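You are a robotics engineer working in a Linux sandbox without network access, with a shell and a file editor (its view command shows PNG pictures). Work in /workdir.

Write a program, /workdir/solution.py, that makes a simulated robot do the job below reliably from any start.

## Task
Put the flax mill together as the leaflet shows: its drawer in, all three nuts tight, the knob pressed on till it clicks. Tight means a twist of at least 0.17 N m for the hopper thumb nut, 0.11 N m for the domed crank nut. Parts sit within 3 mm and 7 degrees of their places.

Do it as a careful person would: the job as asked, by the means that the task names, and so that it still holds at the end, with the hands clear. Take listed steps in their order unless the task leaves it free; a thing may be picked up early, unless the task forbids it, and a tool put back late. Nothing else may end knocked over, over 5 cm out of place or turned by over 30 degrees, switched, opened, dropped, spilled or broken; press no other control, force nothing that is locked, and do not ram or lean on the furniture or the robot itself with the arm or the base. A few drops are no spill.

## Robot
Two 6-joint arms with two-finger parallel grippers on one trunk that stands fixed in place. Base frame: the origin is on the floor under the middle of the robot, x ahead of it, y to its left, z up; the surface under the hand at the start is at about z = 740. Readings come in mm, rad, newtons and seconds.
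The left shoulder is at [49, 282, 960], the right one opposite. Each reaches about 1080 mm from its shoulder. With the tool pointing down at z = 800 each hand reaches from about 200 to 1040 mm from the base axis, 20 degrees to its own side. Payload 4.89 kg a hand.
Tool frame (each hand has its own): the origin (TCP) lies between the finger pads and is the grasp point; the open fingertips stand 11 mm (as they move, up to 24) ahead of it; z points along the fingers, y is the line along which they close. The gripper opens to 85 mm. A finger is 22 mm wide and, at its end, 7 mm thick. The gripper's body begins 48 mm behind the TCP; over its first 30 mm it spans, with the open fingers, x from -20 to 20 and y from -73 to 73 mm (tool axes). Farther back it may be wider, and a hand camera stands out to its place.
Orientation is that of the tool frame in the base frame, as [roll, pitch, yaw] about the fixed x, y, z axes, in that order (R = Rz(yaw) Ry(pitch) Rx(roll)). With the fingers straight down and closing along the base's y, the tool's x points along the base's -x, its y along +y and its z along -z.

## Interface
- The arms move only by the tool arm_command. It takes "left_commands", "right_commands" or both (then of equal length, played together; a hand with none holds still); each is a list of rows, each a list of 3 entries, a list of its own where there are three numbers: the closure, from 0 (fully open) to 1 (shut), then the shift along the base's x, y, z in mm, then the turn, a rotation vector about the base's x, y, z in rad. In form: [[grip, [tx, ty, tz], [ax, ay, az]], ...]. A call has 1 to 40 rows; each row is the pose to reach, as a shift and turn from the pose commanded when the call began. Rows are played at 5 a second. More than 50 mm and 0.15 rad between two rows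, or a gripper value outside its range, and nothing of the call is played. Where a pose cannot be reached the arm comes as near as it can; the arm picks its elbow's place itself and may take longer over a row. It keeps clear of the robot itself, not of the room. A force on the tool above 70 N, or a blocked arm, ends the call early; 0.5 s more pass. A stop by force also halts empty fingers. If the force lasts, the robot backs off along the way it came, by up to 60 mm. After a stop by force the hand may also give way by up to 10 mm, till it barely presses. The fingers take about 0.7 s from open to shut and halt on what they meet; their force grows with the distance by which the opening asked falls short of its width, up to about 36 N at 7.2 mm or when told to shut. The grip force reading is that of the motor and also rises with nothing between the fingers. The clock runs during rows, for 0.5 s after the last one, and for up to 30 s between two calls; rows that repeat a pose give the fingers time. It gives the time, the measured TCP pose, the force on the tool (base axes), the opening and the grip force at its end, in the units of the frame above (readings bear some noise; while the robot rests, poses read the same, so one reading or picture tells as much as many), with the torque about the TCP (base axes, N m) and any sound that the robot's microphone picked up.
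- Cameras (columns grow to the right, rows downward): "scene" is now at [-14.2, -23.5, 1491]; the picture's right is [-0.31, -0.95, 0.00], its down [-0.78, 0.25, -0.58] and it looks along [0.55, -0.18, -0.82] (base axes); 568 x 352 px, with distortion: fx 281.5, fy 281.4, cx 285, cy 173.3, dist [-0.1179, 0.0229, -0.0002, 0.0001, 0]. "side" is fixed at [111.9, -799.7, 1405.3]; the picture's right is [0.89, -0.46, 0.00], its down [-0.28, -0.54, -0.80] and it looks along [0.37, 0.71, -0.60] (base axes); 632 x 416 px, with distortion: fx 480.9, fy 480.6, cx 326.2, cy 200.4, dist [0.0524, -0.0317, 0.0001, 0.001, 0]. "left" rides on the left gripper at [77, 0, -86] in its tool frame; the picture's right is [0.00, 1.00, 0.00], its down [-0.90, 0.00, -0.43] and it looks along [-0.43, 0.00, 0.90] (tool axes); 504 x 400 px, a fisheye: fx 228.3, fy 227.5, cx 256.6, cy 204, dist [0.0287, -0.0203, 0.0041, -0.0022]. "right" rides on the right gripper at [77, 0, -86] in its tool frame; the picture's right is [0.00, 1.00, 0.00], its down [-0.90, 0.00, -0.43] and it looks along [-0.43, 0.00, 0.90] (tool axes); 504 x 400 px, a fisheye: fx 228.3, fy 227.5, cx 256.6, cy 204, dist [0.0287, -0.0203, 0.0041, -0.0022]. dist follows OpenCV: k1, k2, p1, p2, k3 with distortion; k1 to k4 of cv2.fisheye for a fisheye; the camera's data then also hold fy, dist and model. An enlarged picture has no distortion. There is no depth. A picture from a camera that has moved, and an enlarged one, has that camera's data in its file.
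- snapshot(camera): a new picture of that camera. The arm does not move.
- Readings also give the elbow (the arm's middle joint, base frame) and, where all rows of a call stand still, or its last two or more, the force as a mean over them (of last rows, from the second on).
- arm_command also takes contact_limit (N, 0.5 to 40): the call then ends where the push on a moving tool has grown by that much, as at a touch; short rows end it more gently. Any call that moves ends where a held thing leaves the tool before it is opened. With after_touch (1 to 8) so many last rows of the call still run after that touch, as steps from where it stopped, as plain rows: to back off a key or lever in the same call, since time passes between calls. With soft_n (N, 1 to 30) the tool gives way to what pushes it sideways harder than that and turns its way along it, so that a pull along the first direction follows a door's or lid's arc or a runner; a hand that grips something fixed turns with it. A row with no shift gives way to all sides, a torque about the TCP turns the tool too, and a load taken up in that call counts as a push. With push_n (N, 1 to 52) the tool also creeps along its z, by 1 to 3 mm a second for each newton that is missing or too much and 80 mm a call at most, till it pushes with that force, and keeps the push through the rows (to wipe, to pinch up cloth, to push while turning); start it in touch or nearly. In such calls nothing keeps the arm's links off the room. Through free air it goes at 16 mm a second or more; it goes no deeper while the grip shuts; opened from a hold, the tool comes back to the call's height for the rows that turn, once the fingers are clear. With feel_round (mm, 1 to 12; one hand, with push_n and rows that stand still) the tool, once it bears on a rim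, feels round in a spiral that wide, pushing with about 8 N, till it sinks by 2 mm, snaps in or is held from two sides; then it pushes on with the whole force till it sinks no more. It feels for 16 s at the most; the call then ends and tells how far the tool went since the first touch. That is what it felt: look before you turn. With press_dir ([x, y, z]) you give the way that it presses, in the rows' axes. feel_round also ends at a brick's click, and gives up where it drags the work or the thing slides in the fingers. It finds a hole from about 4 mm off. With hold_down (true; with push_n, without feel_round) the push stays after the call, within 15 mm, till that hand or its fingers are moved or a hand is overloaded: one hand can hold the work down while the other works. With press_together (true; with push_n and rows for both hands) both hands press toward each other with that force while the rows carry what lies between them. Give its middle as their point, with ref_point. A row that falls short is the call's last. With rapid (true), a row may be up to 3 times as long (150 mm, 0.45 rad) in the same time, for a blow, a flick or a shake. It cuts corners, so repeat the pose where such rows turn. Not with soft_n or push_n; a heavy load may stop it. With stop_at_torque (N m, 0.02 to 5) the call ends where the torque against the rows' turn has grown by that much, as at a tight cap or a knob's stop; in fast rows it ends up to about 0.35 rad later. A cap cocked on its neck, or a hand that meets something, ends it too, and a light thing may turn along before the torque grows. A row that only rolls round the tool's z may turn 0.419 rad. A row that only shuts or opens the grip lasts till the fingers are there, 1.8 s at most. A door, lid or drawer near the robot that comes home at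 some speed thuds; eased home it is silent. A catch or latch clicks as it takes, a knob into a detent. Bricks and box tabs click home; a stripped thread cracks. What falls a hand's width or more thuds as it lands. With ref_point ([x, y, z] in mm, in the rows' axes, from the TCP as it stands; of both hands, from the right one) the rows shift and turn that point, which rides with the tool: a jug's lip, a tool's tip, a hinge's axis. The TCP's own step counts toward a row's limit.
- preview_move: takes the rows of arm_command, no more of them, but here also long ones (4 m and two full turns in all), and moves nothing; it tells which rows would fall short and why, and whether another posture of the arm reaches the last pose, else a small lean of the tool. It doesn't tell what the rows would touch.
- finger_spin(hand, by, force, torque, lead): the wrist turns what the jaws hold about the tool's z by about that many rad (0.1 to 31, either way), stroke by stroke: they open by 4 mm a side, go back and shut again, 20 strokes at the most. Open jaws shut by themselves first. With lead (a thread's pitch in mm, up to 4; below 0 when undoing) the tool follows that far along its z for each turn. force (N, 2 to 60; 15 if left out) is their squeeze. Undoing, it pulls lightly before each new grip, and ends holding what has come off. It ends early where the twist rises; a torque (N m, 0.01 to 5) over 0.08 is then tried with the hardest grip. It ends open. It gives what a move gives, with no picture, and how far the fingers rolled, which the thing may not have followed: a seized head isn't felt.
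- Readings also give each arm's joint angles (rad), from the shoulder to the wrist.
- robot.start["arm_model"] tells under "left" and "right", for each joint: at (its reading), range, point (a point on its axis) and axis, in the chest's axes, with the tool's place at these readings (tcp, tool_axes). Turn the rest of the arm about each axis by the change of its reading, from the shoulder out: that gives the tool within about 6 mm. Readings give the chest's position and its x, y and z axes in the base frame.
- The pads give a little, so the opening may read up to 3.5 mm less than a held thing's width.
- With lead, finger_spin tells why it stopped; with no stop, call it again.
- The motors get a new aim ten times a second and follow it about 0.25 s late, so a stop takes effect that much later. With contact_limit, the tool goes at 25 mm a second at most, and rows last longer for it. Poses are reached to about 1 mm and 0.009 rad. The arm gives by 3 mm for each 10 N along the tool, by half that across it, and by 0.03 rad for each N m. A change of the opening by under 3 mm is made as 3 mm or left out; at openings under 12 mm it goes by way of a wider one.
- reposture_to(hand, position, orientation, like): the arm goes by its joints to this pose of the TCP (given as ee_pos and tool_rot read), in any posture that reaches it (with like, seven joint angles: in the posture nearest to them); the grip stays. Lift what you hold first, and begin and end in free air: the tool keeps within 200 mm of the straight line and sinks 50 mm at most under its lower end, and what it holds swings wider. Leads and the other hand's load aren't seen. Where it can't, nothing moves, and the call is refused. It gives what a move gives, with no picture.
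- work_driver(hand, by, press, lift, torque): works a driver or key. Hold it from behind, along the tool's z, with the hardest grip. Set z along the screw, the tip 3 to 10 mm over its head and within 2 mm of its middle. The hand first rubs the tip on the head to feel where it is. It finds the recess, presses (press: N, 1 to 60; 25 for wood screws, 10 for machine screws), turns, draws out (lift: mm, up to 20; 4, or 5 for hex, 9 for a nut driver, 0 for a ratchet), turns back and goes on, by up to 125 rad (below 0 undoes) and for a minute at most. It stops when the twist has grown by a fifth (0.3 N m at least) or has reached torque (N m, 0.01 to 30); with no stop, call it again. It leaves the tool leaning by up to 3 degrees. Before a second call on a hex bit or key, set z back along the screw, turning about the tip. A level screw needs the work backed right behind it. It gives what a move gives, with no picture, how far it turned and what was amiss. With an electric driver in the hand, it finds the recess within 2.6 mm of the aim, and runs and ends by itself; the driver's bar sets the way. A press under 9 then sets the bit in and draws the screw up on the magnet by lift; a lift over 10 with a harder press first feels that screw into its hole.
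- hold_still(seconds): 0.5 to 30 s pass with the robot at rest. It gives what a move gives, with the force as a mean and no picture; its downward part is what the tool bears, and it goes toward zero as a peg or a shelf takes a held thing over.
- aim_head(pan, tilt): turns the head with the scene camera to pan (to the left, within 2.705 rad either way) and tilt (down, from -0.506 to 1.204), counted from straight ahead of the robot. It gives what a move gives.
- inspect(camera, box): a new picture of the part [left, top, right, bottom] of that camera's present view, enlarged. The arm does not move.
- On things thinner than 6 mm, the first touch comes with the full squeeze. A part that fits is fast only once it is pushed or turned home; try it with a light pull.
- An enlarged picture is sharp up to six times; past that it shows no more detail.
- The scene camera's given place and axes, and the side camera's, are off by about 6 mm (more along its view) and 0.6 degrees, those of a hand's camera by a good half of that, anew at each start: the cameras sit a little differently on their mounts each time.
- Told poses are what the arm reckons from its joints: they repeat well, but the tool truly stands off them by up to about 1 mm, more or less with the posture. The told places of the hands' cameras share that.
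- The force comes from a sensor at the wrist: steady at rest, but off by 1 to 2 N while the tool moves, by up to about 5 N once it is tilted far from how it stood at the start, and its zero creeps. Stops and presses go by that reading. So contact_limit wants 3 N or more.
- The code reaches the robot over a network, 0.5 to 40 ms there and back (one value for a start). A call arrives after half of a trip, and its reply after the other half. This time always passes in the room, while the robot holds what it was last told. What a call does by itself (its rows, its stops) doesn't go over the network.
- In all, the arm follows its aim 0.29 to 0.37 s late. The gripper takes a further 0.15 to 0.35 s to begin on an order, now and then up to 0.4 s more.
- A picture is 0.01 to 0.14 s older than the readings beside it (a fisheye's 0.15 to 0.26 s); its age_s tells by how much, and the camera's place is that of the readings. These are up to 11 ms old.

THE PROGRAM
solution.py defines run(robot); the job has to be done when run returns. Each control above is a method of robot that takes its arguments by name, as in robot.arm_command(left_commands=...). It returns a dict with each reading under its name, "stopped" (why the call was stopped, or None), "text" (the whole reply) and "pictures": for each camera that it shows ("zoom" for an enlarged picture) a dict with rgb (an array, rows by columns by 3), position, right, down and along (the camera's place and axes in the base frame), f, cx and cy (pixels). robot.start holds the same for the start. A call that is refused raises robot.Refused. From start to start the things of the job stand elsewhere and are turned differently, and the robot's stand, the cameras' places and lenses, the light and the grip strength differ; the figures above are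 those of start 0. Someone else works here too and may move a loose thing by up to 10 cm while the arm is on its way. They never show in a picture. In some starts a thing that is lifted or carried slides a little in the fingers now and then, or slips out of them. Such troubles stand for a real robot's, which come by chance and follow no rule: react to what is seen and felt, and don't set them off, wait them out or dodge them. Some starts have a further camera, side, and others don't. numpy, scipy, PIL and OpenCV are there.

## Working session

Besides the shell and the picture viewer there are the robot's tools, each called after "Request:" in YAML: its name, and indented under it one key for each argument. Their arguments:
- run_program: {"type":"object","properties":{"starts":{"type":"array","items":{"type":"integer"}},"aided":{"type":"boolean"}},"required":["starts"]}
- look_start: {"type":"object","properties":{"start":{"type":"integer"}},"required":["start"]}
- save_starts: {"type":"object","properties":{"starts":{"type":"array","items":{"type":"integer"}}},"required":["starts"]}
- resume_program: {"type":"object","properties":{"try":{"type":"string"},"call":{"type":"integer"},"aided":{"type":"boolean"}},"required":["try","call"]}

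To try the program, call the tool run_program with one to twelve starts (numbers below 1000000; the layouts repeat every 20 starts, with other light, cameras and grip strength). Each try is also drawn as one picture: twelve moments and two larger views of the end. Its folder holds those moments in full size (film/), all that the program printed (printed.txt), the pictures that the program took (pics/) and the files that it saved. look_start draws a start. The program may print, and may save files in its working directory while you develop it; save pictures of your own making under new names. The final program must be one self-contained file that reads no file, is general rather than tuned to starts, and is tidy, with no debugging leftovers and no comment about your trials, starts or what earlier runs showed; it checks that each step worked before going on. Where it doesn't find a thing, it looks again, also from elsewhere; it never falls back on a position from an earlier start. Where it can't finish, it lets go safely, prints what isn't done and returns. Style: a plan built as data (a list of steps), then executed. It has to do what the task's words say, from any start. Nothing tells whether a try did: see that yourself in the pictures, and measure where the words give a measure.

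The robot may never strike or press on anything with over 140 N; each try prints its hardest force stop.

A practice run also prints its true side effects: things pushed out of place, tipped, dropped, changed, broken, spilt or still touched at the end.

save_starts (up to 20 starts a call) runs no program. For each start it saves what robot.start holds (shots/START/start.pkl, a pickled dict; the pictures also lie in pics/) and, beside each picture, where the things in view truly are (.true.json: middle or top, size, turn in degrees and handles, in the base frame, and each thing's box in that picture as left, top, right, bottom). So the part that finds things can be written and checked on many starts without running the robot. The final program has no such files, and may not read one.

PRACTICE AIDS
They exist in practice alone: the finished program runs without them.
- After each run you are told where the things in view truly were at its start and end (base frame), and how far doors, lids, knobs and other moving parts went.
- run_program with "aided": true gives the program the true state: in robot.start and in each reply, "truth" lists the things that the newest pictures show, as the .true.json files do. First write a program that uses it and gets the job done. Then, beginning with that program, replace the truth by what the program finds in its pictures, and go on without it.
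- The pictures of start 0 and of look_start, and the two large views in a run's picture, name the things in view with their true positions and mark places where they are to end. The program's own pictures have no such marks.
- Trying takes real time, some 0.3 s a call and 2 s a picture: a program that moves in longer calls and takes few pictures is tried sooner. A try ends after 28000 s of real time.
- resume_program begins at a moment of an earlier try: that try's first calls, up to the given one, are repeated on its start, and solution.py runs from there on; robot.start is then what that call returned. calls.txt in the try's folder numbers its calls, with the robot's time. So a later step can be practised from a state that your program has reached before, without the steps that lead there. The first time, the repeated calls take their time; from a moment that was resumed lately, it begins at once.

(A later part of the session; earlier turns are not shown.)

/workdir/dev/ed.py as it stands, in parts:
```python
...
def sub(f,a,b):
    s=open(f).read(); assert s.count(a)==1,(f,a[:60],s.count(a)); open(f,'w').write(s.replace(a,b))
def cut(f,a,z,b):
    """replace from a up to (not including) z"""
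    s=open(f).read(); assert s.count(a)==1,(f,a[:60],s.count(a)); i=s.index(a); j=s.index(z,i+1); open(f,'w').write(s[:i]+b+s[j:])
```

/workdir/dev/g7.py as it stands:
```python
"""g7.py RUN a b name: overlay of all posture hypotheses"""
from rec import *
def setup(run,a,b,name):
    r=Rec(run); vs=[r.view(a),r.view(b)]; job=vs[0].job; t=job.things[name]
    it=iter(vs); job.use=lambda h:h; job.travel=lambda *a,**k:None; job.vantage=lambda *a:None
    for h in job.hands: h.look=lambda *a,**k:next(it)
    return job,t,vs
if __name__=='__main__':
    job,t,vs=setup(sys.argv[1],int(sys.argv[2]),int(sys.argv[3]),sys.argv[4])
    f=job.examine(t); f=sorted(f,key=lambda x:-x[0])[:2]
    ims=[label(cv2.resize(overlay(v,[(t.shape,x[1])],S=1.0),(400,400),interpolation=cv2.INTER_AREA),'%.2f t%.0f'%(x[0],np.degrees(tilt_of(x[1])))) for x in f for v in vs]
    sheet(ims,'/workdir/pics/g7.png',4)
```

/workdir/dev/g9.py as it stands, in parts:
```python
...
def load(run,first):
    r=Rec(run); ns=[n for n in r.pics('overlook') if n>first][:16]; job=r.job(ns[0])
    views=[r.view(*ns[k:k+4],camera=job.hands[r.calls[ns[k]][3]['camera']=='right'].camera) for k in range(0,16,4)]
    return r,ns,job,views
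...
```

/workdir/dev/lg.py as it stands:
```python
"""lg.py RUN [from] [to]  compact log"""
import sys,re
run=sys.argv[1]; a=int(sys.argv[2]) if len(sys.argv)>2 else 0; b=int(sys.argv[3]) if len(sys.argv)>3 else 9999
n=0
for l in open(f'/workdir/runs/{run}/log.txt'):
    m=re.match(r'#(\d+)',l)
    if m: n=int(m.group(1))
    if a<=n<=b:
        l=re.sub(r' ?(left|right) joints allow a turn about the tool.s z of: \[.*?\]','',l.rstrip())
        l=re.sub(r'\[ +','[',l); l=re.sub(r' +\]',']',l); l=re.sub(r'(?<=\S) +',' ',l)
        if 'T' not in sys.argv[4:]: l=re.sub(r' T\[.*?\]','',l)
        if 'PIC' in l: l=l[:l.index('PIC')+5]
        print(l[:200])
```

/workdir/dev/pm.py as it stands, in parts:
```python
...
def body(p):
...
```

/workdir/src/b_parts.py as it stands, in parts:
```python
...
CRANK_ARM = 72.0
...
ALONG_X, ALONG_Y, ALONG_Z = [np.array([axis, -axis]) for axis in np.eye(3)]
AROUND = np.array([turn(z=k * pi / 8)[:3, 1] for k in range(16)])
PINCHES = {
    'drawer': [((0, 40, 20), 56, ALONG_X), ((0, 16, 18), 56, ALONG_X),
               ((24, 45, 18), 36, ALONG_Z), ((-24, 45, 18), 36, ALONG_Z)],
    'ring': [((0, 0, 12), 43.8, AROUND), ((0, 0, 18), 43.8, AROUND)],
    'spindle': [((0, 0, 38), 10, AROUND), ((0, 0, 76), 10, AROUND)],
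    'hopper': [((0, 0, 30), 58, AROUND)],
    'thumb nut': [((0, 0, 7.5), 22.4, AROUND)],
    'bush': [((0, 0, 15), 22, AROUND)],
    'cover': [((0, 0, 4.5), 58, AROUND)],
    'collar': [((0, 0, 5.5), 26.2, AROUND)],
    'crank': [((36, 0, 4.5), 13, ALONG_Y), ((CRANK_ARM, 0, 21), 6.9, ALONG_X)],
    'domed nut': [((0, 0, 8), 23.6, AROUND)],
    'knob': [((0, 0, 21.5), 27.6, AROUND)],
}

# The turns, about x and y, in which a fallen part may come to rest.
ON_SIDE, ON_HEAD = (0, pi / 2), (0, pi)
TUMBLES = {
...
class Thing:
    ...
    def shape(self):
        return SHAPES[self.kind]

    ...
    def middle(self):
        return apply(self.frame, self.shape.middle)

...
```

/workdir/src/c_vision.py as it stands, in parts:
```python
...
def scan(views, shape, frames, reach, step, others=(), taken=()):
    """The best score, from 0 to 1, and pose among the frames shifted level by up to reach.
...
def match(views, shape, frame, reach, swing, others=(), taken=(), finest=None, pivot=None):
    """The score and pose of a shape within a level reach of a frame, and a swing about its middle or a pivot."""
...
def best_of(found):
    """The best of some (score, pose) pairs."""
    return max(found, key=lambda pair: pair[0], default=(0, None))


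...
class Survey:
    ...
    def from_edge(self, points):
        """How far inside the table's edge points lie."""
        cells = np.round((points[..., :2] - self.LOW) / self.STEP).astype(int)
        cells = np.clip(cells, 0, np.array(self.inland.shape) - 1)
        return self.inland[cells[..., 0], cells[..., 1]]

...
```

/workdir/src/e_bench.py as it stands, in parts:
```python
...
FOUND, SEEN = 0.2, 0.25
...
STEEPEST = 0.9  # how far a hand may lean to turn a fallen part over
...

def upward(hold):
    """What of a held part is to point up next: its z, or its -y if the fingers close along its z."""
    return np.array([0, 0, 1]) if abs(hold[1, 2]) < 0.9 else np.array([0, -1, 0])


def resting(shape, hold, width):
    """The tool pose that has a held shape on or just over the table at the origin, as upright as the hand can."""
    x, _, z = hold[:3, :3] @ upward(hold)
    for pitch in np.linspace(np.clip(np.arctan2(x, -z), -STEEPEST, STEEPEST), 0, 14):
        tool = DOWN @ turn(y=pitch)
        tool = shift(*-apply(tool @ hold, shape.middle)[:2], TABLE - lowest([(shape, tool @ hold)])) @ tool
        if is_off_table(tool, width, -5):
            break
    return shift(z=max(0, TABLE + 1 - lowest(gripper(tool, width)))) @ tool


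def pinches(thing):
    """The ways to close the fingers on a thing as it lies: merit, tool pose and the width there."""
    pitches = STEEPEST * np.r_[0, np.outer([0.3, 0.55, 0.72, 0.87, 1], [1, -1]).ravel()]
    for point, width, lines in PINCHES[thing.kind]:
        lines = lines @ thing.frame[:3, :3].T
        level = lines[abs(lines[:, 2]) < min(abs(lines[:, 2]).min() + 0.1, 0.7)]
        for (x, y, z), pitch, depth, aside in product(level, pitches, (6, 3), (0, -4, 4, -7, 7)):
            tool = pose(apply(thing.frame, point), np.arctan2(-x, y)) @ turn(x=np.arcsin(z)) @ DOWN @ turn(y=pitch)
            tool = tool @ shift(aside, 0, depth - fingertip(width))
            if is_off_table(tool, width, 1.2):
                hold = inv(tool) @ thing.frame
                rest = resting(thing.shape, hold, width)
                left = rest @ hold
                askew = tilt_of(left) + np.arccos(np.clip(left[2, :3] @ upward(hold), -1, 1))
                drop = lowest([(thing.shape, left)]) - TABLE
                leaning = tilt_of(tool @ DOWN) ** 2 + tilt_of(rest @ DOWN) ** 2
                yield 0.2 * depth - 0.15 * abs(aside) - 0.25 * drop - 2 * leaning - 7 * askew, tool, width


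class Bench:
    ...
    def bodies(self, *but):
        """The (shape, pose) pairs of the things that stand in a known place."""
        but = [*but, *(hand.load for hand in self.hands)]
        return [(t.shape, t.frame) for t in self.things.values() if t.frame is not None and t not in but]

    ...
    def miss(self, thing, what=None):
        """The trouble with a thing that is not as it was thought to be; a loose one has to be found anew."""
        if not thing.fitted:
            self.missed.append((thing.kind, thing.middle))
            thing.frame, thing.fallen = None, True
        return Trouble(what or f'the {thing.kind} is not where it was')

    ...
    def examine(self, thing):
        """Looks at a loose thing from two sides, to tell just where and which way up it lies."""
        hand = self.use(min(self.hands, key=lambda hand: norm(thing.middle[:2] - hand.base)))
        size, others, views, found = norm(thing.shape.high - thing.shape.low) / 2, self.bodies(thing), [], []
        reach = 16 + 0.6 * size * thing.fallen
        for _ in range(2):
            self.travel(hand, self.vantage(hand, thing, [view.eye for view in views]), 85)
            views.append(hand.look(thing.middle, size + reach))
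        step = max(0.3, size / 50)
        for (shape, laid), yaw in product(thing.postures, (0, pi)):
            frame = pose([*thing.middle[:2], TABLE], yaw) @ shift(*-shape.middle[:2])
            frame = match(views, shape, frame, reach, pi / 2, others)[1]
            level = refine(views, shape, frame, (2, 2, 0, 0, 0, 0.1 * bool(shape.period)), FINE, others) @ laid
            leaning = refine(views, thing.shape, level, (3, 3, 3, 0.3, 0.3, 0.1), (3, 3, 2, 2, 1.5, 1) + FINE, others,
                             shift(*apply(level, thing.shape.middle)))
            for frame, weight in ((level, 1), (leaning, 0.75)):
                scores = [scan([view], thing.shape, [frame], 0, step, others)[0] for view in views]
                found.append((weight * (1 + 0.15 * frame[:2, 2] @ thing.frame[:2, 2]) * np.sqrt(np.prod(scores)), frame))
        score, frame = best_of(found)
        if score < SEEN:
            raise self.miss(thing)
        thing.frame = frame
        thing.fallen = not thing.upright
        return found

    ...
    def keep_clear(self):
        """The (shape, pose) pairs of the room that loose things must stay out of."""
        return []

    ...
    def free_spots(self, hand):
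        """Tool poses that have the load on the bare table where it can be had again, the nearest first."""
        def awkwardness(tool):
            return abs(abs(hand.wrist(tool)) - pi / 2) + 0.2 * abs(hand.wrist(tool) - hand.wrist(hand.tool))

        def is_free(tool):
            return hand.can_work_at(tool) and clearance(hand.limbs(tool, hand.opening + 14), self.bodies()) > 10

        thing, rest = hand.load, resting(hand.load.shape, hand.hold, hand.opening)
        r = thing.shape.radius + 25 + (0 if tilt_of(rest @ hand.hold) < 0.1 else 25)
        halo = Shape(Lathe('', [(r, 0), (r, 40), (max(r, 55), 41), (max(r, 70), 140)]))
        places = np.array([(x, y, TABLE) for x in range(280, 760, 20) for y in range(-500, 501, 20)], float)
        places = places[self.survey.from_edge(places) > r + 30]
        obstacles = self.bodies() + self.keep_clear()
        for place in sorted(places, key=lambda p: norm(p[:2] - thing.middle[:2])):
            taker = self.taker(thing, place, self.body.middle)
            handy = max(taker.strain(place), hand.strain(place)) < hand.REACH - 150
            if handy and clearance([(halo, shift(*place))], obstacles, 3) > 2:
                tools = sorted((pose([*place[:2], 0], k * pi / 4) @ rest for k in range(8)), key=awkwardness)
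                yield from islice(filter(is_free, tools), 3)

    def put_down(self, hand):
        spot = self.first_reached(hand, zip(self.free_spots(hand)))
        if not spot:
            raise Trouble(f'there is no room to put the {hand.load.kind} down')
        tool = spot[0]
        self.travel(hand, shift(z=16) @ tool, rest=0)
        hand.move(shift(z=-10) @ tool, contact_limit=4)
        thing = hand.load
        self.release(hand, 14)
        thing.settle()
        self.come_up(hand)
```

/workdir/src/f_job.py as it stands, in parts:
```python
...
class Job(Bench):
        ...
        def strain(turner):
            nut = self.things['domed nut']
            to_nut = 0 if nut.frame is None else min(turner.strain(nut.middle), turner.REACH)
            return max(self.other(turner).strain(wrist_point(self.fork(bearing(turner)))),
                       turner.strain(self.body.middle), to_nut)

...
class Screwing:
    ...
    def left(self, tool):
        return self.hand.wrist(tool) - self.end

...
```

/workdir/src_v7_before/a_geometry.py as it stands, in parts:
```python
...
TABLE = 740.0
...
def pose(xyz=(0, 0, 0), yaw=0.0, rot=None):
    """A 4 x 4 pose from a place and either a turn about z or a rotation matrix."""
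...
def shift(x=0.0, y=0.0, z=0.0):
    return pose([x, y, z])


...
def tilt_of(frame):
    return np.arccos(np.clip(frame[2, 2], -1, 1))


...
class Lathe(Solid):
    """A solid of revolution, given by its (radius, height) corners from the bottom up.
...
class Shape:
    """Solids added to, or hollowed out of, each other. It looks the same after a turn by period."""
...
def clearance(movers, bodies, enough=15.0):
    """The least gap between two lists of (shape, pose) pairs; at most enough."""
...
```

```bash
cd /workdir; cp -r src src_v8_before; cat dev/ed.py; cat dev/build.py; cat dev/k1.py; cat dev/g10.py; cat dev/x_drop.py
```

```text
A,B,C,D,E,F=[f'/workdir/src/{x}.py' for x in ('a_geometry','b_parts','c_vision','d_hand','e_bench','f_job')]
T='/workdir/dev/tail.py'
def sub(f,a,b):
    s=open(f).read(); assert s.count(a)==1,(f,a[:60],s.count(a)); open(f,'w').write(s.replace(a,b))
def cut(f,a,z,b):
    """replace from a up to (not including) z"""
    s=open(f).read(); assert s.count(a)==1,(f,a[:60],s.count(a)); i=s.index(a); j=s.index(z,i+1); open(f,'w').write(s[:i]+b+s[j:])
"""build.py [final] [stop=K] [resume=RUN:K]"""
import sys,glob,pickle,zlib,base64
src=''.join(open(f).read() for f in sorted(glob.glob('/workdir/src/[a-z]_*.py')))
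opt=dict(a.split('=') if '=' in a else (a,1) for a in sys.argv[1:])
if 'final' not in opt:
    tail=open('/workdir/dev/tail.py').read()
    if 'stop' in opt: tail=tail.replace('STOP_AFTER = None','STOP_AFTER = '+opt['stop'])
    if 'resume' in opt:
        run,k=opt['resume'].split(':')
        d=pickle.loads(zlib.decompress(open(f'/workdir/runs/{run}/rec.pkl','rb').read()))
        s=dict(d['states'][int(k)],start=d['start'])
        tail=tail.replace('RESUME = None','RESUME = %r'%base64.b64encode(zlib.compress(pickle.dumps(s))).decode())
        print('resume',run,'call',s['call'])
    if 'extra' in opt: tail+=open('/workdir/dev/'+opt['extra']).read()
    src+=tail
compile(src,'solution.py','exec')
open('/workdir/solution.py','w').write(src)
"""best pinch for each posture"""
from off import *
for kind in PINCHES:
    out=[]
    for sh,laid in postures(kind):
        t=Thing(kind,shift(500,0,TABLE)@laid); t0=time.time()
        ways=sorted(pinches(t),key=lambda w:-w[0])
        ok=[w for w in ways[:200] if clearance(gripper(w[1],w[2]+3),[(t.shape,t.frame)],1)>0.5 and clearance(gripper(w[1],opening_for(w[2])),[(t.shape,t.frame)],1)>=1]
        if not ok: out.append('%d:NONE(%d)'%(np.degrees(tilt_of(laid)),len(ways))); continue
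        m,tool,w=ok[0]; hold=inv(tool)@t.frame; rest=resting(t.shape,hold,w)
        out.append('%d->%d (p%d+%d w%d drop%.0f%s %.0fs)'%(np.degrees(tilt_of(laid)),np.degrees(tilt_of(rest@hold)),np.degrees(tilt_of(tool@DOWN)),np.degrees(tilt_of(rest@DOWN)),w,lowest([(t.shape,rest@hold)])-TABLE,'' if ok[0] is ways[0] else ' *',time.time()-t0))
    print(kind,'; '.join(out))
from g7 import *
ims=[]
for a in sys.argv[1:]:
    run,n,name=a.split(':'); run=run[:3]+'_start'+run[3:]; r=Rec(run); ns=r.pics('examine'); b=int(n); a=ns[ns.index(b)-1]
    job,t,vs=setup(run,a,b,name); prog.SEEN=0
    f=sorted(job.examine(t),key=lambda x:-x[0]); size=norm(t.shape.high-t.shape.low)/2
    print(run,b,name,[('%.2f'%x[0],round(np.degrees(tilt_of(x[1])))) for x in f[:4]],[[round(scan([v],t.shape,[t.frame],0,s,job.bodies(t))[0],2) for v in vs] for s in (0.3,0.5,0.8,1.2)])
    for v in vs:
        im=overlay(v,[(t.shape,t.frame)]); q=apply(inv(v.frame),t.middle); p=v.pictures[0]; u=q[:2]/q[2]*p['f']+[p['cx'],p['cy']]; h=int(1.3*size/q[2]*p['f'])
        ims.append(label(cv2.resize(cv2.getRectSubPix(im,(2*h,2*h),tuple(map(float,u))),(300,300),interpolation=cv2.INTER_AREA),b))
sheet(ims,'/workdir/pics/g7.png',4)

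import random


def _true_tilt(job, hand, thing):
    hand.look(thing.middle, 60)
    ts = _TRUTH.get(thing.kind)
    return min(ts[1], key=lambda t: norm(np.array(t['centre']) - thing.middle))['tilt']


def drop(job, name, state):
    thing = job.things[name]
    rnd = random.Random(int(job.body.frame[0, 3] * 100) + len(name) * 7 + ord(name[0]))
    if not state:
        hand = job.fetch(thing, job.body.middle, lambda hand, hold: 0)
        tool, = job.first_reached(hand, zip(job.free_spots(hand)))
        pitch = rnd.uniform(0.5, 0.95) * rnd.choice((-1, 1))
        goal = hand.lifted(tool @ turn(y=pitch), TABLE + rnd.uniform(15, 70))
        if not (hand.can_work_at(goal) and job.first_reached(hand, [(goal,)])):
            goal = hand.lifted(tool @ turn(y=-pitch), TABLE + rnd.uniform(15, 70))
        job.travel(hand, job.above(hand, tool))
        job.travel(hand, job.above(hand, goal))
        hand.move(job.cleared(hand, goal))
        state.append(1)
        hand.open(hand.opening + 25)
        thing.frame, thing.fallen = None, True
        hand.move(job.above(hand, hand.aim), rest=3)
        raise Trouble('DROPPED ' + name)
    hand = job.fetch(thing, job.body.middle, lambda hand, hold: 0)
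    _print('RESULT', name, 'tilt', _true_tilt(job, hand, thing))
    job.put_down(hand)


PLAN = PLAN[:1] + [Step('drop ' + n, drop, (n, [])) for n in ('domed nut', 'thumb nut', 'bush', 'knob', 'collar', 'cover', 'ring', 'spindle', 'crank', 'hopper', 'drawer')]
ATTEMPTS = 6
_run0 = _run


def _run(robot):
    job = Job(robot)
    for k, step in enumerate(PLAN):
        for attempt in range(ATTEMPTS):
            try:
                if attempt:
                    job.start_afresh(attempt)
                step.action(job, *step.details)
                break
            except (Trouble, robot.Refused) as trouble:
                _log('PRINT', trouble) if 'DROPPED' in str(trouble) else print(f'{step.what}: {trouble}.')
        else:
            _print('FAILED', step.what)
            job.let_go()
            lost = job.things[step.details[0]]
            if lost.frame is None:
                del job.things[step.details[0]]
```

```bash
cd /workdir; cat dev/tail.py; ls tries | tail -20 2>/dev/null || ls
```

```text
# ================================================================ DEV TAIL
import pickle, time, base64, zlib, traceback, sys, faulthandler, resource
_LOGF = open('log.txt', 'w')
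faulthandler.enable(_LOGF)
np.set_printoptions(precision=1, suppress=True, linewidth=200)
RESUME = None
STOP_AFTER = None
_NAME = {'mill body': 'body', 'meal drawer': 'drawer', 'burr ring': 'ring', 'burr spindle': 'spindle', 'mill hopper': 'hopper', 'flanged bush': 'bush', 'hopper cover': 'cover', 'spacer collar': 'collar', 'mill crank': 'crank', 'hopper thumb nut': 'thumb nut', 'domed crank nut': 'domed nut', 'crank knob': 'knob', 'leaflet': 'leaflet'}
_OFF = {'crank': shift(-35.3), 'drawer': shift(y=-32), 'leaflet': turn(z=pi / 2) @ shift(-96.5)}
_LOG, _CALLS, _JOB, _TRUTH = [], [], [], {}


def _log(*a):
    _LOGF.write(' '.join(str(x) for x in a) + '\n')
    _LOGF.flush()


def _fmt(F):
    return 'None' if F is None else '%s y%.1f t%.1f' % (F[:3, 3], np.degrees(yaw_of(F)), np.degrees(tilt_of(F)))


def _state(job, full=False):
    names = {id(t): n for n, t in job.things.items()}
    s = {'things': {n: {k: v for k, v in vars(t).items()} for n, t in job.things.items()}, 'hands': []}
    for h in job.hands:
        d = {k: v for k, v in vars(h).items() if k not in ('robot', 'lens', 'camera', 'load', 'text', 'arm')}
        d.update(_load=names.get(id(h.load)), _cam=dict(vars(h.camera)))
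        s['hands'].append(d)
    s['job'] = {k: v for k, v in vars(job).items() if k not in ('hands', 'things', 'leaflet', 'body', 'survey', 'robot', 'refusal', 'drawer', 'crank', 'knob', 'turner')}
    s['turner'] = job.turner and job.turner.side
    if full and job.survey is not None:
        s['inland'] = np.minimum(job.survey.inland, 255).astype(np.uint8)
    return pickle.loads(pickle.dumps(s))


def _restore(job, s, readings=False):
    for n, d in s['things'].items():
        vars(job.things[n]).update(d)
    for h, d in zip(job.hands, s['hands']):
        vars(h).update({k: v for k, v in d.items() if k[0] != '_' and (readings or k not in ('tool', 'opening', 'force', 'torque'))})
        h.load = job.things.get(d['_load'])
        vars(h.camera).update(d['_cam'])
    vars(job).update(s['job'])
    job.turner = next((h for h in job.hands if h.side == s.get('turner')), None)
    if 'inland' in s:
        job.survey = Survey.__new__(Survey)
        job.survey.inland = s['inland'].astype(float)


def _vs(thing):
    if thing.frame is None:
        return thing.kind + ' None'
    out = '%s %s' % (thing.kind, _fmt(thing.frame))
    ts = _TRUTH.get(thing.kind)
    if ts:
        Fs = [(pose(t['centre'][:2] + [t['foot_top_z'][0]], np.radians(t['yaw'])) @ _OFF.get(thing.kind, np.eye(4)), t) for t in ts[1]]
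        F, t = min(Fs, key=lambda f: apart(f[0], thing.frame))
        per = thing.shape.period
        out += ' ERR %s y%.1f tt%s%s' % ((thing.frame - F)[:3, 3], np.degrees(wrap(yaw_of(thing.frame) - yaw_of(F), per)) if per else 0, t.get('tilt'), '' if ts[0] == _REC[0].n else ' (old)')
    return out


def _truehold(h):
    ts = h.load and _TRUTH.get(h.load.kind)
    if not ts:
        return ''
    t = min(ts[1], key=lambda t: norm(np.array(t['centre']) - h.tool[:3, 3]))
    return 'HOLD %s' % apply(inv(h.tool), t['centre'])


class _Recorder:
    def __init__(s, robot, first):
        s._r, s.start, s.Refused, s.n, s.cpu = robot, robot.start, robot.Refused, first, time.process_time()
        s.clock = robot.start['clock']

    def __getattr__(s, name):
        def call(**kw):
            s.n += 1
            where = '>'.join(f.name for f in traceback.extract_stack()[:-1] if f.name not in ('call', 'run', 'w', 'play', '<module>', '<listcomp>', '<genexpr>', 'pictures', 'act', 'carry_out', 'move', 'look', 'use', 'fetch', 'put_on', 'start_drawer', 'get_bearings') and f.filename == _FILE)
            state = _state(_JOB[0]) if name == 'inspect' else None
            cpu = time.process_time() - s.cpu
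            try:
                r = getattr(s._r, name)(**kw)
            except s.Refused as e:
                _log('#%d' % s.n, where, 'REFUSED', e)
                s.n -= 1
                raise
            s.cpu = time.process_time()
            s.clock = r.get('clock', s.clock)
            light = {k: v for k, v in r.items() if k not in ('pictures', 'text', 'arm_model')}
            light['pictures'] = {c: {k: v for k, v in p.items() if k != 'rgb'} for c, p in (r.get('pictures') or {}).items()}
            _CALLS.append((s.n, name, where, kw, light, state))
            t = r.get('truth') or []
            t = t.get('things', t) if isinstance(t, dict) else t
            if name == 'inspect':
                for k in set(x['name'] for x in t if x['name'] in _NAME):
                    _TRUTH[_NAME[k]] = (s.n, [x for x in t if x['name'] == k])
            line = '#%d t%.0f%s %s' % (s.n, s.clock, ' cpu%.0f' % cpu if cpu > 3 else '', where)
            if name == 'preview_move':
                if 'short' in r['text']:
                    _log(line, r['text'][:150])
                return r
            if name == 'inspect':
                _log(line, 'PIC', kw['camera'][0], kw['box'])
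                return r
            for side in ('left', 'right'):
                if side + '_commands' in kw or kw.get('hand') == side:
                    T = pose(r[side + '_ee_pos'], rot=Rotation.from_euler('xyz', r[side + '_tool_rot']).as_matrix())
                    line += ' %s%d %s y%.0f o%.1f F%s T%s' % (side[0].upper(), len(kw.get(side + '_commands', [])), T[:3, 3], np.degrees(yaw_of(T)), r[side + '_opening'], np.array(r[side + '_ft_force']), np.array2string(np.array(r[side + '_torque']), precision=2))
            line += ''.join(' %s=%s' % (k[:7], v) for k, v in kw.items() if not k.endswith('_commands'))
            extra = [l for l in r['text'].split('\n') if l and not l.startswith(('left_', 'right_', 'chest', 'head ', 'clock', 'truth', 'left joints allow', 'right joints allow'))]
            _log(line, ' | '.join(extra).replace(' hand)', ')').replace('stopped in row', 'STOP').replace('the force on the tool changed by as much as was asked', 'TOUCH').replace("; the commanded pose now lies on the row's line, as far along as the tool got", '')[:260])
            return r
        return call


_REC, _FILE = [], _log.__code__.co_filename


def _after(cls, name, what):
    if not hasattr(cls, name):
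        return
    f = getattr(cls, name)

    def w(self, *a, **k):
        r = f(self, *a, **k)
        _log('   =', name, what(self, r, *a))
        return r
    setattr(cls, name, w)


def _scored(name):
    f = globals()[name]

    def w(*a, **k):
        r = f(*a, **k)
        if len(a[0]) == 1 and len(a[0][0].pictures) == 1:
            _log('     ', name, next((n for n, s in SHAPES.items() if s is a[1]), 'mill'), '%.2f' % r[0], 'moved', (r[1] - a[2])[:3, 3])
        return r
    globals()[name] = w


_scored('match')
_after(Bench, 'find_mill', lambda s, r, *a: '%s MB %d' % (r, resource.getrusage(resource.RUSAGE_SELF).ru_maxrss // 1024))
_after(Bench, 'sight', lambda s, r, h, t, *a: '%s %s' % (r, _vs(t)))
_after(Bench, 'sight_mill', lambda s, r, *a: _vs(s.body))
_after(Bench, 'sight_load', lambda s, r, h, *a: 'slid %s %s %s' % (np.round(r, 1) if r is not None else r, _vs(h.load), _truehold(h)))
_after(Bench, 'pick', lambda s, r, h, t, *a: '%s score %.2f %s %s' % (r, h.pictured_score, _vs(t), _truehold(h)))
_after(Bench, 'set_up_camera', lambda s, r, h: '%s mount %s %s %s' % (np.round(100 * r), h.camera.mount[:3, 3], Rotation.from_matrix(h.camera.mount[:3, :3]).as_rotvec(degrees=True), _vs(s.body)))
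_after(Bench, 'look_round', lambda s, r, *a: '\n' + '\n'.join('        ' + _vs(t) for t in s.things.values()))
_after(Bench, 'examine', lambda s, r, t: '%s %s' % (sorted([round(float(f[0]), 2) for f in r])[::-1][:4], _vs(t)))
_after(Job, 'is_seated', lambda s, r, h, t, *a: '%s %s' % (r, _vs(t)))
_after(Job, 'inspect_host', lambda s, r, h, host, *a: _vs(host))


class _Stop(BaseException):
    pass


_run, _Job, _print = run, Job, print


def print(*a):
    _log('PRINT', *a)
    if not str(a[0]).startswith('Done'):
        _print('#%d' % _REC[0].n, *a)


def run(robot):
    global PLAN
    resume = pickle.loads(zlib.decompress(base64.b64decode(RESUME))) if RESUME else None
    rec = _Recorder(robot, resume['call'] if resume else 0)
    _REC.append(rec)
    if resume:
        rec.start = dict(resume['start'], **{k: v for k, v in robot.start.items() if k not in ('pictures', 'arm_model')})
    start = {k: v for k, v in rec.start.items() if k != 'pictures'}
    start['pictures'] = {c: dict(p, rgb=np.zeros(p['rgb'].shape, np.uint8)) for c, p in rec.start['pictures'].items() if c in ('left', 'right')}
    init, states, last = Job.__init__, {}, [None]

    def w(self, r):
        init(self, r)
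        _JOB.append(self)
        if resume:
            _restore(self, resume['state'])
    Job.__init__ = w

    def wrapped(k, step):
        def act(job, *a):
            if k not in states:
                states[k] = {'call': rec.n, 'state': _state(job, True), 'step': k}
            if STOP_AFTER is not None and k > STOP_AFTER:
                raise _Stop()
            _log('STEP', k, step.what)
            last[0] = k
            return step.action(job, *a)
        return Step(**dict(vars(step), action=act))
    first = resume['step'] if resume else 0
    PLAN = [wrapped(k, s) if k >= first else Step(**dict(vars(s), action=lambda *a: None)) for k, s in enumerate(PLAN)]
    try:
        _run(rec)
    except _Stop:
        pass
    except Exception:
        _log(traceback.format_exc())
        _print(traceback.format_exc()[-700:])
    finally:
        _print('last step', last[0], 'calls', rec.n, 'clock', rec.clock, 'MB', resource.getrusage(resource.RUSAGE_SELF).ru_maxrss // 1024)
        open('rec.pkl', 'wb').write(zlib.compress(pickle.dumps({'calls': _CALLS, 'states': states, 'start': start})))ls: cannot access 'tries': No such file or directory
```

```bash
cd /workdir/dev; cat > e81.py <<'EOF'
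from ed import *
cut(B, "PINCHES = {", "\n# The turns, about", """PINCHES = {
    'drawer': [((0, 40, 20), 56, ALONG_X), ((0, 16, 18), 56, ALONG_X),
               ((24, 45, 18), 36, ALONG_Z), ((-24, 45, 18), 36, ALONG_Z)],
    'ring': [((0, 0, 12), 43.8, AROUND), ((0, 0, 18), 43.8, AROUND)],
    'spindle': [((0, 0, 38), 10, AROUND), ((0, 0, 76), 10, AROUND)],
    'hopper': [((0, 0, 30), 58, AROUND)],
    'thumb nut': [((0, 0, 7.5), 22.4, AROUND), ((0, 0, 7), 14, ALONG_Z)],
    'bush': [((0, 0, 15), 22, AROUND), ((0, 0, 10.5), 21, ALONG_Z)],
    'cover': [((0, 0, 4.5), 58, AROUND)],
    'collar': [((0, 0, 5.5), 26.2, AROUND), ((0, 0, 5.5), 11, ALONG_Z)],
    'crank': [((36, 0, 4.5), 13, ALONG_Y), ((CRANK_ARM, 0, 21), 6.9, ALONG_X)],
    'domed nut': [((0, 0, 8), 23.6, AROUND), ((0, 0, 9), 18, ALONG_Z)],
    'knob': [((0, 0, 21.5), 27.6, AROUND), ((0, 0, 16.3), 32.6, ALONG_Z)],
}
""")
sub(B, "'ring': [((0, 0, 12), 43.8, AROUND), ((0, 0, 18), 43.8, AROUND)],", "'ring': [((0, 0, 12), 43.8, AROUND), ((0, 0, 18), 43.8, AROUND), ((0, 0, 11), 22, ALONG_Z)],")
cut(E, "def upward(hold):", "def resting(", '''def upward(shape, hold):
    """What of a held part is to point up next: its z, or its -y if it is not round and is held along its z."""
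    return np.array([0, -1, 0] if abs(hold[1, 2]) > 0.9 and shape.period == 2 * pi else [0, 0, 1])


''')
sub(E, """    x, _, z = hold[:3, :3] @ upward(hold)
    for pitch in np.linspace(np.clip(np.arctan2(x, -z), -STEEPEST, STEEPEST), 0, 14):
""", """    x, y, z = hold[:3, :3] @ upward(shape, hold)
    for pitch in np.linspace(np.clip(np.arctan2(x, -z), -STEEPEST, STEEPEST) * (abs(y) < 0.9), 0, 14):
""")
sub(E, "np.clip(left[2, :3] @ upward(hold), -1, 1)", "np.clip(left[2, :3] @ upward(thing.shape, hold), -1, 1)")
sub(E, "pitches, (6, 3), (0, -4, 4, -7, 7)):", "pitches, (6, 3, 0.5), (0, -4, 4, -7, 7)):")
sub(E, "yield 0.2 * depth - 0.15", "yield 0.1 * depth - 2 / depth - 0.15")
cut(E, "        thing, rest = hand.load, resting(", "    def put_down(", '''        thing, rest = hand.load, resting(hand.load.shape, hand.hold, hand.opening)
        upright = tilt_of(rest @ hand.hold) < 0.1
        r = thing.shape.radius + (25 if upright else 50)
        places = np.array([(x, y, TABLE) for x in range(280, 760, 20) for y in range(-500, 501, 20)], float)
        places = sorted(places[self.survey.from_edge(places) > r + 30], key=lambda p: norm(p[:2] - thing.middle[:2]))
        obstacles = self.bodies() + self.keep_clear()
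        for flare in [0] if upright else [1.3, 0.6, 0]:
            corners = (r, 0), (r, 40), (max(r, 55), 41), (max(r, 70), 140)
            halo = Shape(Lathe('', [(radius + flare * z, z) for radius, z in corners]))
            for place in places:
                taker = self.taker(thing, place, self.body.middle)
                handy = max(taker.strain(place), hand.strain(place)) < hand.REACH - 150
                if handy and clearance([(halo, shift(*place))], obstacles, 3) > 2:
                    tools = sorted((pose([*place[:2], 0], k * pi / 4) @ rest for k in range(8)), key=awkwardness)
                    yield from islice(filter(is_free, tools), 3)

''')
sub(E, "frame = match(views, shape, frame, reach, pi / 2, others)[1]", "frame = match(views, shape, frame, reach, pi / 2, others, others)[1]")
sub(E, "scores = [scan([view], thing.shape, [frame], 0, step, others)[0] for view in views]", "scores = [scan([view], thing.shape, [frame], 0, step, others, others)[0] for view in views]")
sub(E, """        score, frame = best_of(found)
        if score < SEEN:
            raise self.miss(thing)
        thing.frame = frame
""", """        score, frame = best_of(found)
        if score < FOUND:
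            raise self.miss(thing)
        thing.frame = frame
""")
EOF
python3 e81.py; cat off.py | head -40; cat g8.py; python3 k1.py
```

```text
import sys,glob,pickle,time,json,os,types
sys.path.insert(0,'/workdir/dev')
src=''.join(open(f).read() for f in sorted(glob.glob('/workdir/'+os.environ.get('SRC','src')+'/[a-z]_*.py')))
prog=types.ModuleType('prog'); sys.modules['prog']=prog
exec(compile(src,'prog','exec'),prog.__dict__)
from prog import *
from layouts import layout
np.set_printoptions(precision=2,suppress=True,linewidth=170)
NAME={'mill body':'body','meal drawer':'drawer','burr ring':'ring','burr spindle':'spindle','mill hopper':'hopper','flanged bush':'bush','hopper cover':'cover','spacer collar':'collar','mill crank':'crank','hopper thumb nut':'thumb nut','domed crank nut':'domed nut','crank knob':'knob','leaflet':'leaflet'}
OFF={'crank':shift(-35.3),'drawer':shift(y=-32),'leaflet':turn(z=pi/2)@shift(-96.5)}
def tframe(t):
    k=NAME[t['name']]
    return k,pose(t['centre'][:2]+[t['foot_top_z'][0]],np.radians(t['yaw']))@OFF.get(k,np.eye(4))
def truth(s): return [tframe(t) for t in layout(s%20) if t['name'] in NAME]
def pview(cam,*files):
    ds=[pickle.load(open('/workdir/runs/'+f+'.pkl','rb')) for f in files]; d=ds[0]
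    v=View(cam,[d['pic'] for d in ds],[(fingers(round(d.get('open',85))),pose(d['p'],rot=d['R']))]); v.d=d
    return v
def overlay(v,bodies,S=1.0,k=0,others=None):
    p=v.pictures[k]
    im=cv2.resize((255*(p['rgb'][...,::-1]/255.)**0.8).astype(np.uint8),None,fx=S,fy=S,interpolation=cv2.INTER_CUBIC)
    for sh,F in bodies:
        P,_,_=v.edges(sh,F,[b for b in (bodies if others is None else others) if b[1] is not F]); q=apply(inv(v.frame),P)
        for u in q[:,:2]/q[:,2:]*p['f']+[p['cx'],p['cy']]:
            if abs(u).max()<3000: cv2.circle(im,tuple(int(k) for k in np.round(((u+0.5)*S-0.5)*16)),14,(0,0,255),-1,cv2.LINE_AA,4)
    return im
def sheet(ims,out,cols):
    h=max(i.shape[0] for i in ims); w=max(i.shape[1] for i in ims)
    ims=[np.pad(i,((0,h-i.shape[0]),(0,w-i.shape[1]),(0,0))) for i in ims]
    while len(ims)%cols: ims.append(ims[0]*0)
    cv2.imwrite(out,np.vstack([np.hstack(ims[i:i+cols]) for i in range(0,len(ims),cols)]))
"""examine on the collected cases"""
from g7 import *
from multiprocessing import Pool
cases=pickle.load(open('cases.pkl','rb'))
seen={}; keep=[]
for c in cases:
    k=(c[0],c[3],c[4],c[6] is not None and c[6]>40); seen[k]=seen.get(k,0)+1
    if seen[k]<=(2 if k[3] or c[4] is None else 1) and (len(sys.argv)<2 or any(a in c[3] for a in sys.argv[1:])): keep.append(c)
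def one(c):
    job,t,vs=setup(*c[:4]); prog.SEEN=0; t0=time.time()
    f=job.examine(t); k=int(np.argmax([x[0] for x in f])); others=job.bodies(t)
    size=norm(t.shape.high-t.shape.low)/2
    per=[scan([v],t.shape,[t.frame],0,max(0.3,size/50),others)[0] for v in vs]
    rest=max([x[0] for x in f if abs(tilt_of(x[1])-tilt_of(t.frame))>0.5]+[0])
    false=c[6] is not None and c[6]>40
    tl=np.degrees(tilt_of(t.frame)); ok=c[4] is not None and (abs(tl-c[4])<12 or t.kind in('collar','cover') and abs(180-tl-c[4])<12)
    return (t.kind,'FALSE' if false else '?' if c[4] is None else 'ok' if ok else 'WRONG','%s:%d'%(c[0][:3]+c[0][9:],c[1]),c[4],round(tl),'L'*(k%2),'%.2f'%f[k][0],'(%.2f %.2f) next %.2f'%(*per,rest),'%.0fs'%(time.time()-t0))
if __name__=='__main__':
    with Pool(2) as p: R=p.map(one,keep,1)
    pickle.dump(R,open('g8.pkl','wb'))
    for kind in sorted({r[0] for r in R}):
        rs=[r for r in R if r[0]==kind]
        print(kind,'OK:',' '.join('%s%s=%s'%(r[3],r[5],r[6][1:]) for r in sorted(rs,key=lambda r:r[3] or 0) if r[1]=='ok'),max(r[-1] for r in rs))
        for r in rs:
            if r[1]!='ok': print('    ',*r[1:-1])
drawer 0->0 (p0+0 w56 drop0 0s); 89->90 (p44+45 w36 drop0 0s); 89->90 (p44+45 w36 drop0 0s); 89->0 (p51+38 w56 drop-0 * 0s); 175->80 (p51+51 w56 drop0 * 0s)
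ring 0->0 (p0+0 w43 drop0 * 1s); 89->0 (p44+45 w43 drop0 * 0s); 180->76 (p51+51 w43 drop0 1s)
spindle 0->0 (p0+0 w10 drop0 * 1s); 96->0 (p51+44 w10 drop0 * 0s)
hopper 0->0 (p0+0 w58 drop0 1s); 89->0 (p44+45 w58 drop-0 0s); 180->76 (p51+51 w58 drop-0 * 0s)
thumb nut 0->0 (p0+0 w22 drop0 0s); 45->0 (p28+16 w22 drop0 0s); 89->0 (p44+45 w22 drop3 0s); 180->84 (p51+43 w22 drop4 0s)
bush 0->0 (p0+0 w22 drop0 0s); 69->0 (p28+40 w22 drop0 0s); 89->0 (p44+45 w22 drop0 0s); 180->84 (p51+43 w22 drop4 0s)
cover 0->0 (p0+0 w58 drop0 0s); 89->0 (p44+45 w58 drop4 0s)
collar 0->0 (p0+0 w26 drop0 0s); 89->0 (p51+38 w26 drop5 0s)
crank 0->0 (p0+0 w6 drop0 0s); 40->0 (p15+24 w6 drop0 0s); 40->0 (p15+24 w6 drop0 0s); 89->0 (p44+45 w6 drop0 * 0s); 89->0 (p44+45 w6 drop0 * 0s); 111->44 (p15+51 w6 drop-0 * 0s); 111->44 (p15+51 w6 drop-0 * 0s); 168->72 (p44+51 w13 drop0 * 0s)
domed nut 0->0 (p0+0 w23 drop0 0s); 89->0 (p51+38 w23 drop2 0s); 148->52 (p44+51 w23 drop0 0s); 180->84 (p51+43 w23 drop2 0s)
knob 0->0 (p0+0 w27 drop0 0s); 76->0 (p37+39 w27 drop0 0s); 89->0 (p44+45 w27 drop-0 0s); 135->32 (p51+51 w27 drop0 0s); 180->83 (p44+51 w27 drop-0 0s)
```

```bash
cd /workdir/dev; python3 lg.py 031_start14 120 165 | cut -c1-220 | grep -v preview | head -60
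```

```text
#122 t135 _run>drop>pick>travel R11 [597.4 -9.5 788.7] y30 o37.2 F[1.1 0.1 0.6]
#123 t135 _run>drop>pick>sight PIC r
      match domed nut 0.41 moved [-0.1 0. 0.]
      match domed nut 0.41 moved [0. 0. 0.]
      match thumb nut 0.22 moved [-0.3 -0.9 0.]
      match bush 0.30 moved [-3.7 -1.9 0.]
      match thumb nut 0.22 moved [-0.3 -0.9 0.]
      match bush 0.30 moved [-3.7 -1.9 0.]
   = sight False domed nut [570.2 -113.7 740.] y-0.0 t0.0 ERR [-26.8 -103.7 0.] y0.0 tt0
   = pick False score 0.42 domed nut [570.2 -113.7 740.] y-0.0 t0.0 ERR [-26.8 -103.7 0.] y0.0 tt0
#126 t138 _run>drop>pick>travel R10 [589.2 -108.4 884.7] y15 o37.2 F[-0.2 0.6 0.7]
#127 t138 _run>drop>pick>sight PIC r
      match domed nut 0.37 moved [0.7 -0.6 0.]
      match domed nut 0.37 moved [0. 0. 0.]
      match thumb nut 0.33 moved [-0.2 0.2 0.]
      match bush 0.53 moved [-1.9 -0.3 0.]
      match thumb nut 0.33 moved [-0.2 0.2 0.]
      match bush 0.53 moved [-1.9 -0.3 0.]
   = sight False domed nut [597. -9.3 740.] y180.0 t0.0 ERR [0. 0.7 0.] y0.0 tt0
   = pick False score 0.42 domed nut [597. -9.3 740.] y180.0 t0.0 ERR [0. 0.7 0.] y0.0 tt0
#130 t140 _run>drop>pick>travel R5 [613.8 1. 884.6] y30 o37.2 F[-0.5 0.4 0.3]
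#131 t140 _run>drop>pick>sight PIC r
      match domed nut 0.41 moved [-0.2 0.7 0.]
      match domed nut 0.41 moved [0. 0. 0.]
      match thumb nut 0.21 moved [0.4 0.5 0.]
      match bush 0.25 moved [-0.9 -0.6 0.]
      match thumb nut 0.21 moved [0.4 0.5 0.]
   = sight True domed nut [596.6 -8.5 740.] y180.0 t0.0 ERR [-0.4 1.5 0.] y0.0 tt0
#134 t142 _run>drop>pick>travel R8 [597.2 -9. 788.6] y30 o37.2 F[0.3 -0.3 -0.6]
#135 t142 _run>drop>pick>sight PIC r
      match domed nut 0.39 moved [0.1 -1.2 0.]
      match domed nut 0.39 moved [0. 0. 0.]
      match thumb nut 0.22 moved [0. -0.9 0.]
      match bush 0.30 moved [-3.7 -1.9 0.]
      match thumb nut 0.22 moved [0. -0.9 0.]
      match bush 0.30 moved [-3.7 -1.9 0.]
   = sight False domed nut [570.9 -114.3 740.] y-0.0 t0.0 ERR [-26.1 -104.3 0.] y0.0 tt0
   = pick False score 0.42 domed nut [570.9 -114.3 740.] y-0.0 t0.0 ERR [-26.1 -104.3 0.] y0.0 tt0
#138 t145 _run>drop>pick>travel R10 [590.1 -108.7 885.4] y15 o37.2 F[-0.1 0.2 0.2]
#139 t145 _run>drop>pick>sight PIC r
      match domed nut 0.40 moved [0.5 0.4 0.]
      match domed nut 0.40 moved [0. 0. 0.]
      match thumb nut 0.34 moved [-0.2 0.1 0.]
      match bush 0.53 moved [-1.9 -0.3 0.]
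      match thumb nut 0.34 moved [-0.2 0.1 0.]
      match bush 0.53 moved [-1.9 -0.3 0.]
   = sight False domed nut [596.7 -9.7 740.] y180.0 t0.0 ERR [-0.3 0.3 0.] y0.0 tt0
   = pick False score 0.42 domed nut [596.7 -9.7 740.] y180.0 t0.0 ERR [-0.3 0.3 0.] y0.0 tt0
#142 t147 _run>drop>pick>travel R5 [614.2 0.5 885.1] y30 o37.2 F[-1.2 -0.4 -0.2]
#143 t147 _run>drop>pick>sight PIC r
      match domed nut 0.41 moved [0.4 0.7 0.]
      match domed nut 0.40 moved [0. 0. 0.]
      match thumb nut 0.21 moved [0.4 0.5 0.]
      match bush 0.25 moved [-0.9 -0.7 0.]
      match thumb nut 0.21 moved [0.4 0.5 0.]
   = sight True domed nut [596.9 -9. 740.] y180.0 t0.0 ERR [-0.1 1. 0.] y0.0 tt0
#146 t150 _run>drop>pick>travel R8 [596.8 -9.2 789.1] y30 o37.2 F[0.1 0.1 0.6]
#147 t150 _run>drop>pick>sight PIC r
      match domed nut 0.40 moved [-0.1 -0.3 0.]
      match domed nut 0.39 moved [0. 0. 0.]
```

```bash
cd /workdir/dev; cat rec.py; cat g7.py; ls ../runs | tr '\n' ' '; df -h /workdir | tail -1
```

```text
from off import *
import zlib,os
from PIL import Image
class FakeRobot:
    Refused=Exception
    def __init__(s,start): s.start=dict(start,text=start.get('text',''))
class Rec:
    def __init__(s,run):
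        s.dir='/workdir/runs/'+run; d=pickle.loads(zlib.decompress(open(s.dir+'/rec.pkl','rb').read()))
        s.calls={c[0]:c for c in d['calls']}; s.states=d['states']; s.start=d['start']
        s.files=dict(zip(s.pics()[::-1],sorted(glob.glob(s.dir+'/pics/*_zoom.png'),key=lambda f:-int(os.path.basename(f).split('_')[0]))))
    def job(s,n):
        st=s.calls[n][5]; job=Job(FakeRobot(s.start))
        for k,d in st['things'].items(): vars(job.things[k]).update(pickle.loads(pickle.dumps(d)))
        for h,d in zip(job.hands,st['hands']):
            vars(h).update({k:v for k,v in d.items() if k[0]!='_'}); h.load=job.things.get(d['_load']); vars(h.camera).update(pickle.loads(pickle.dumps(d['_cam'])))
        vars(job).update(st["job"]); job.turner=next((h for h in job.hands if h.side==st.get("turner")),None)
        return job
    def pic(s,n):
        return dict(s.calls[n][4]['pictures']['zoom'],rgb=np.array(Image.open(s.files[n]).convert('RGB')))
    def view(s,*ns,with_load=True,camera=None):
        job=s.job(ns[0]); hand=job.hands[s.calls[ns[0]][3]['camera']=='right']
        v=View(camera or hand.camera,[s.pic(n) for n in ns],hand.hiders(hand.tool,with_load)); v.job=job; v.hand=hand; v.n=ns[0]
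        return v
    def truth(s,n,kind,near=None):
        t=s.calls[n][4].get('truth') or []; t=t.get('things',t) if isinstance(t,dict) else t
        Fs=[tframe(x)[1] for x in t if NAME.get(x['name'])==kind]
        if not Fs: return None
        return min(Fs,key=lambda F:apart(F,near)) if near is not None else Fs[0]
    def pics(s,word=''): return [n for n,c in s.calls.items() if c[1]=='inspect' and word in c[2]]
def fmt(F): return '%s y%.1f t%.1f'%(np.round(F[:3,3],1),np.degrees(yaw_of(F)),np.degrees(tilt_of(F)))
def label(im,t): cv2.putText(im,str(t),(4,16),0,0.55,(0,255,255),1,cv2.LINE_AA); return im
"""g7.py RUN a b name: overlay of all posture hypotheses"""
from rec import *
def setup(run,a,b,name):
    r=Rec(run); vs=[r.view(a),r.view(b)]; job=vs[0].job; t=job.things[name]
    it=iter(vs); job.use=lambda h:h; job.travel=lambda *a,**k:None; job.vantage=lambda *a:None
    for h in job.hands: h.look=lambda *a,**k:next(it)
    return job,t,vs
if __name__=='__main__':
    job,t,vs=setup(sys.argv[1],int(sys.argv[2]),int(sys.argv[3]),sys.argv[4])
    f=job.examine(t); f=sorted(f,key=lambda x:-x[0])[:2]
    ims=[label(cv2.resize(overlay(v,[(t.shape,x[1])],S=1.0),(400,400),interpolation=cv2.INTER_AREA),'%.2f t%.0f'%(x[0],np.degrees(tilt_of(x[1])))) for x in f for v in vs]
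    sheet(ims,'/workdir/pics/g7.png',4)
002_start1 003_start1 004_start3 005_start3 006_start3 007_start3 008_start3 009_start3 010_start3 011_start3 012_start3 013_start3 014_start3 015_start3 016_start3 017_start0 017_start10 017_start13 017_start17 017_start19 017_start7 018_start1 018_start3 018_start5 019_start1 020_start0 020_start13 020_start17 020_start19 020_start2 020_start4 020_start5 020_start7 020_start8 020_start9 021_start5 022_start3 023_start3 024_start5 024_start7 025_start7 026_start7 027_start19 027_start20 027_start21 027_start22 027_start24 027_start25 027_start26 027_start28 027_start30 027_start9 028_start7 029_start11 029_start12 029_start13 029_start3 030_start3 031_start12 031_start13 031_start14 031_start3 /dev/vda        252G  4.5G   77G   6% /
```

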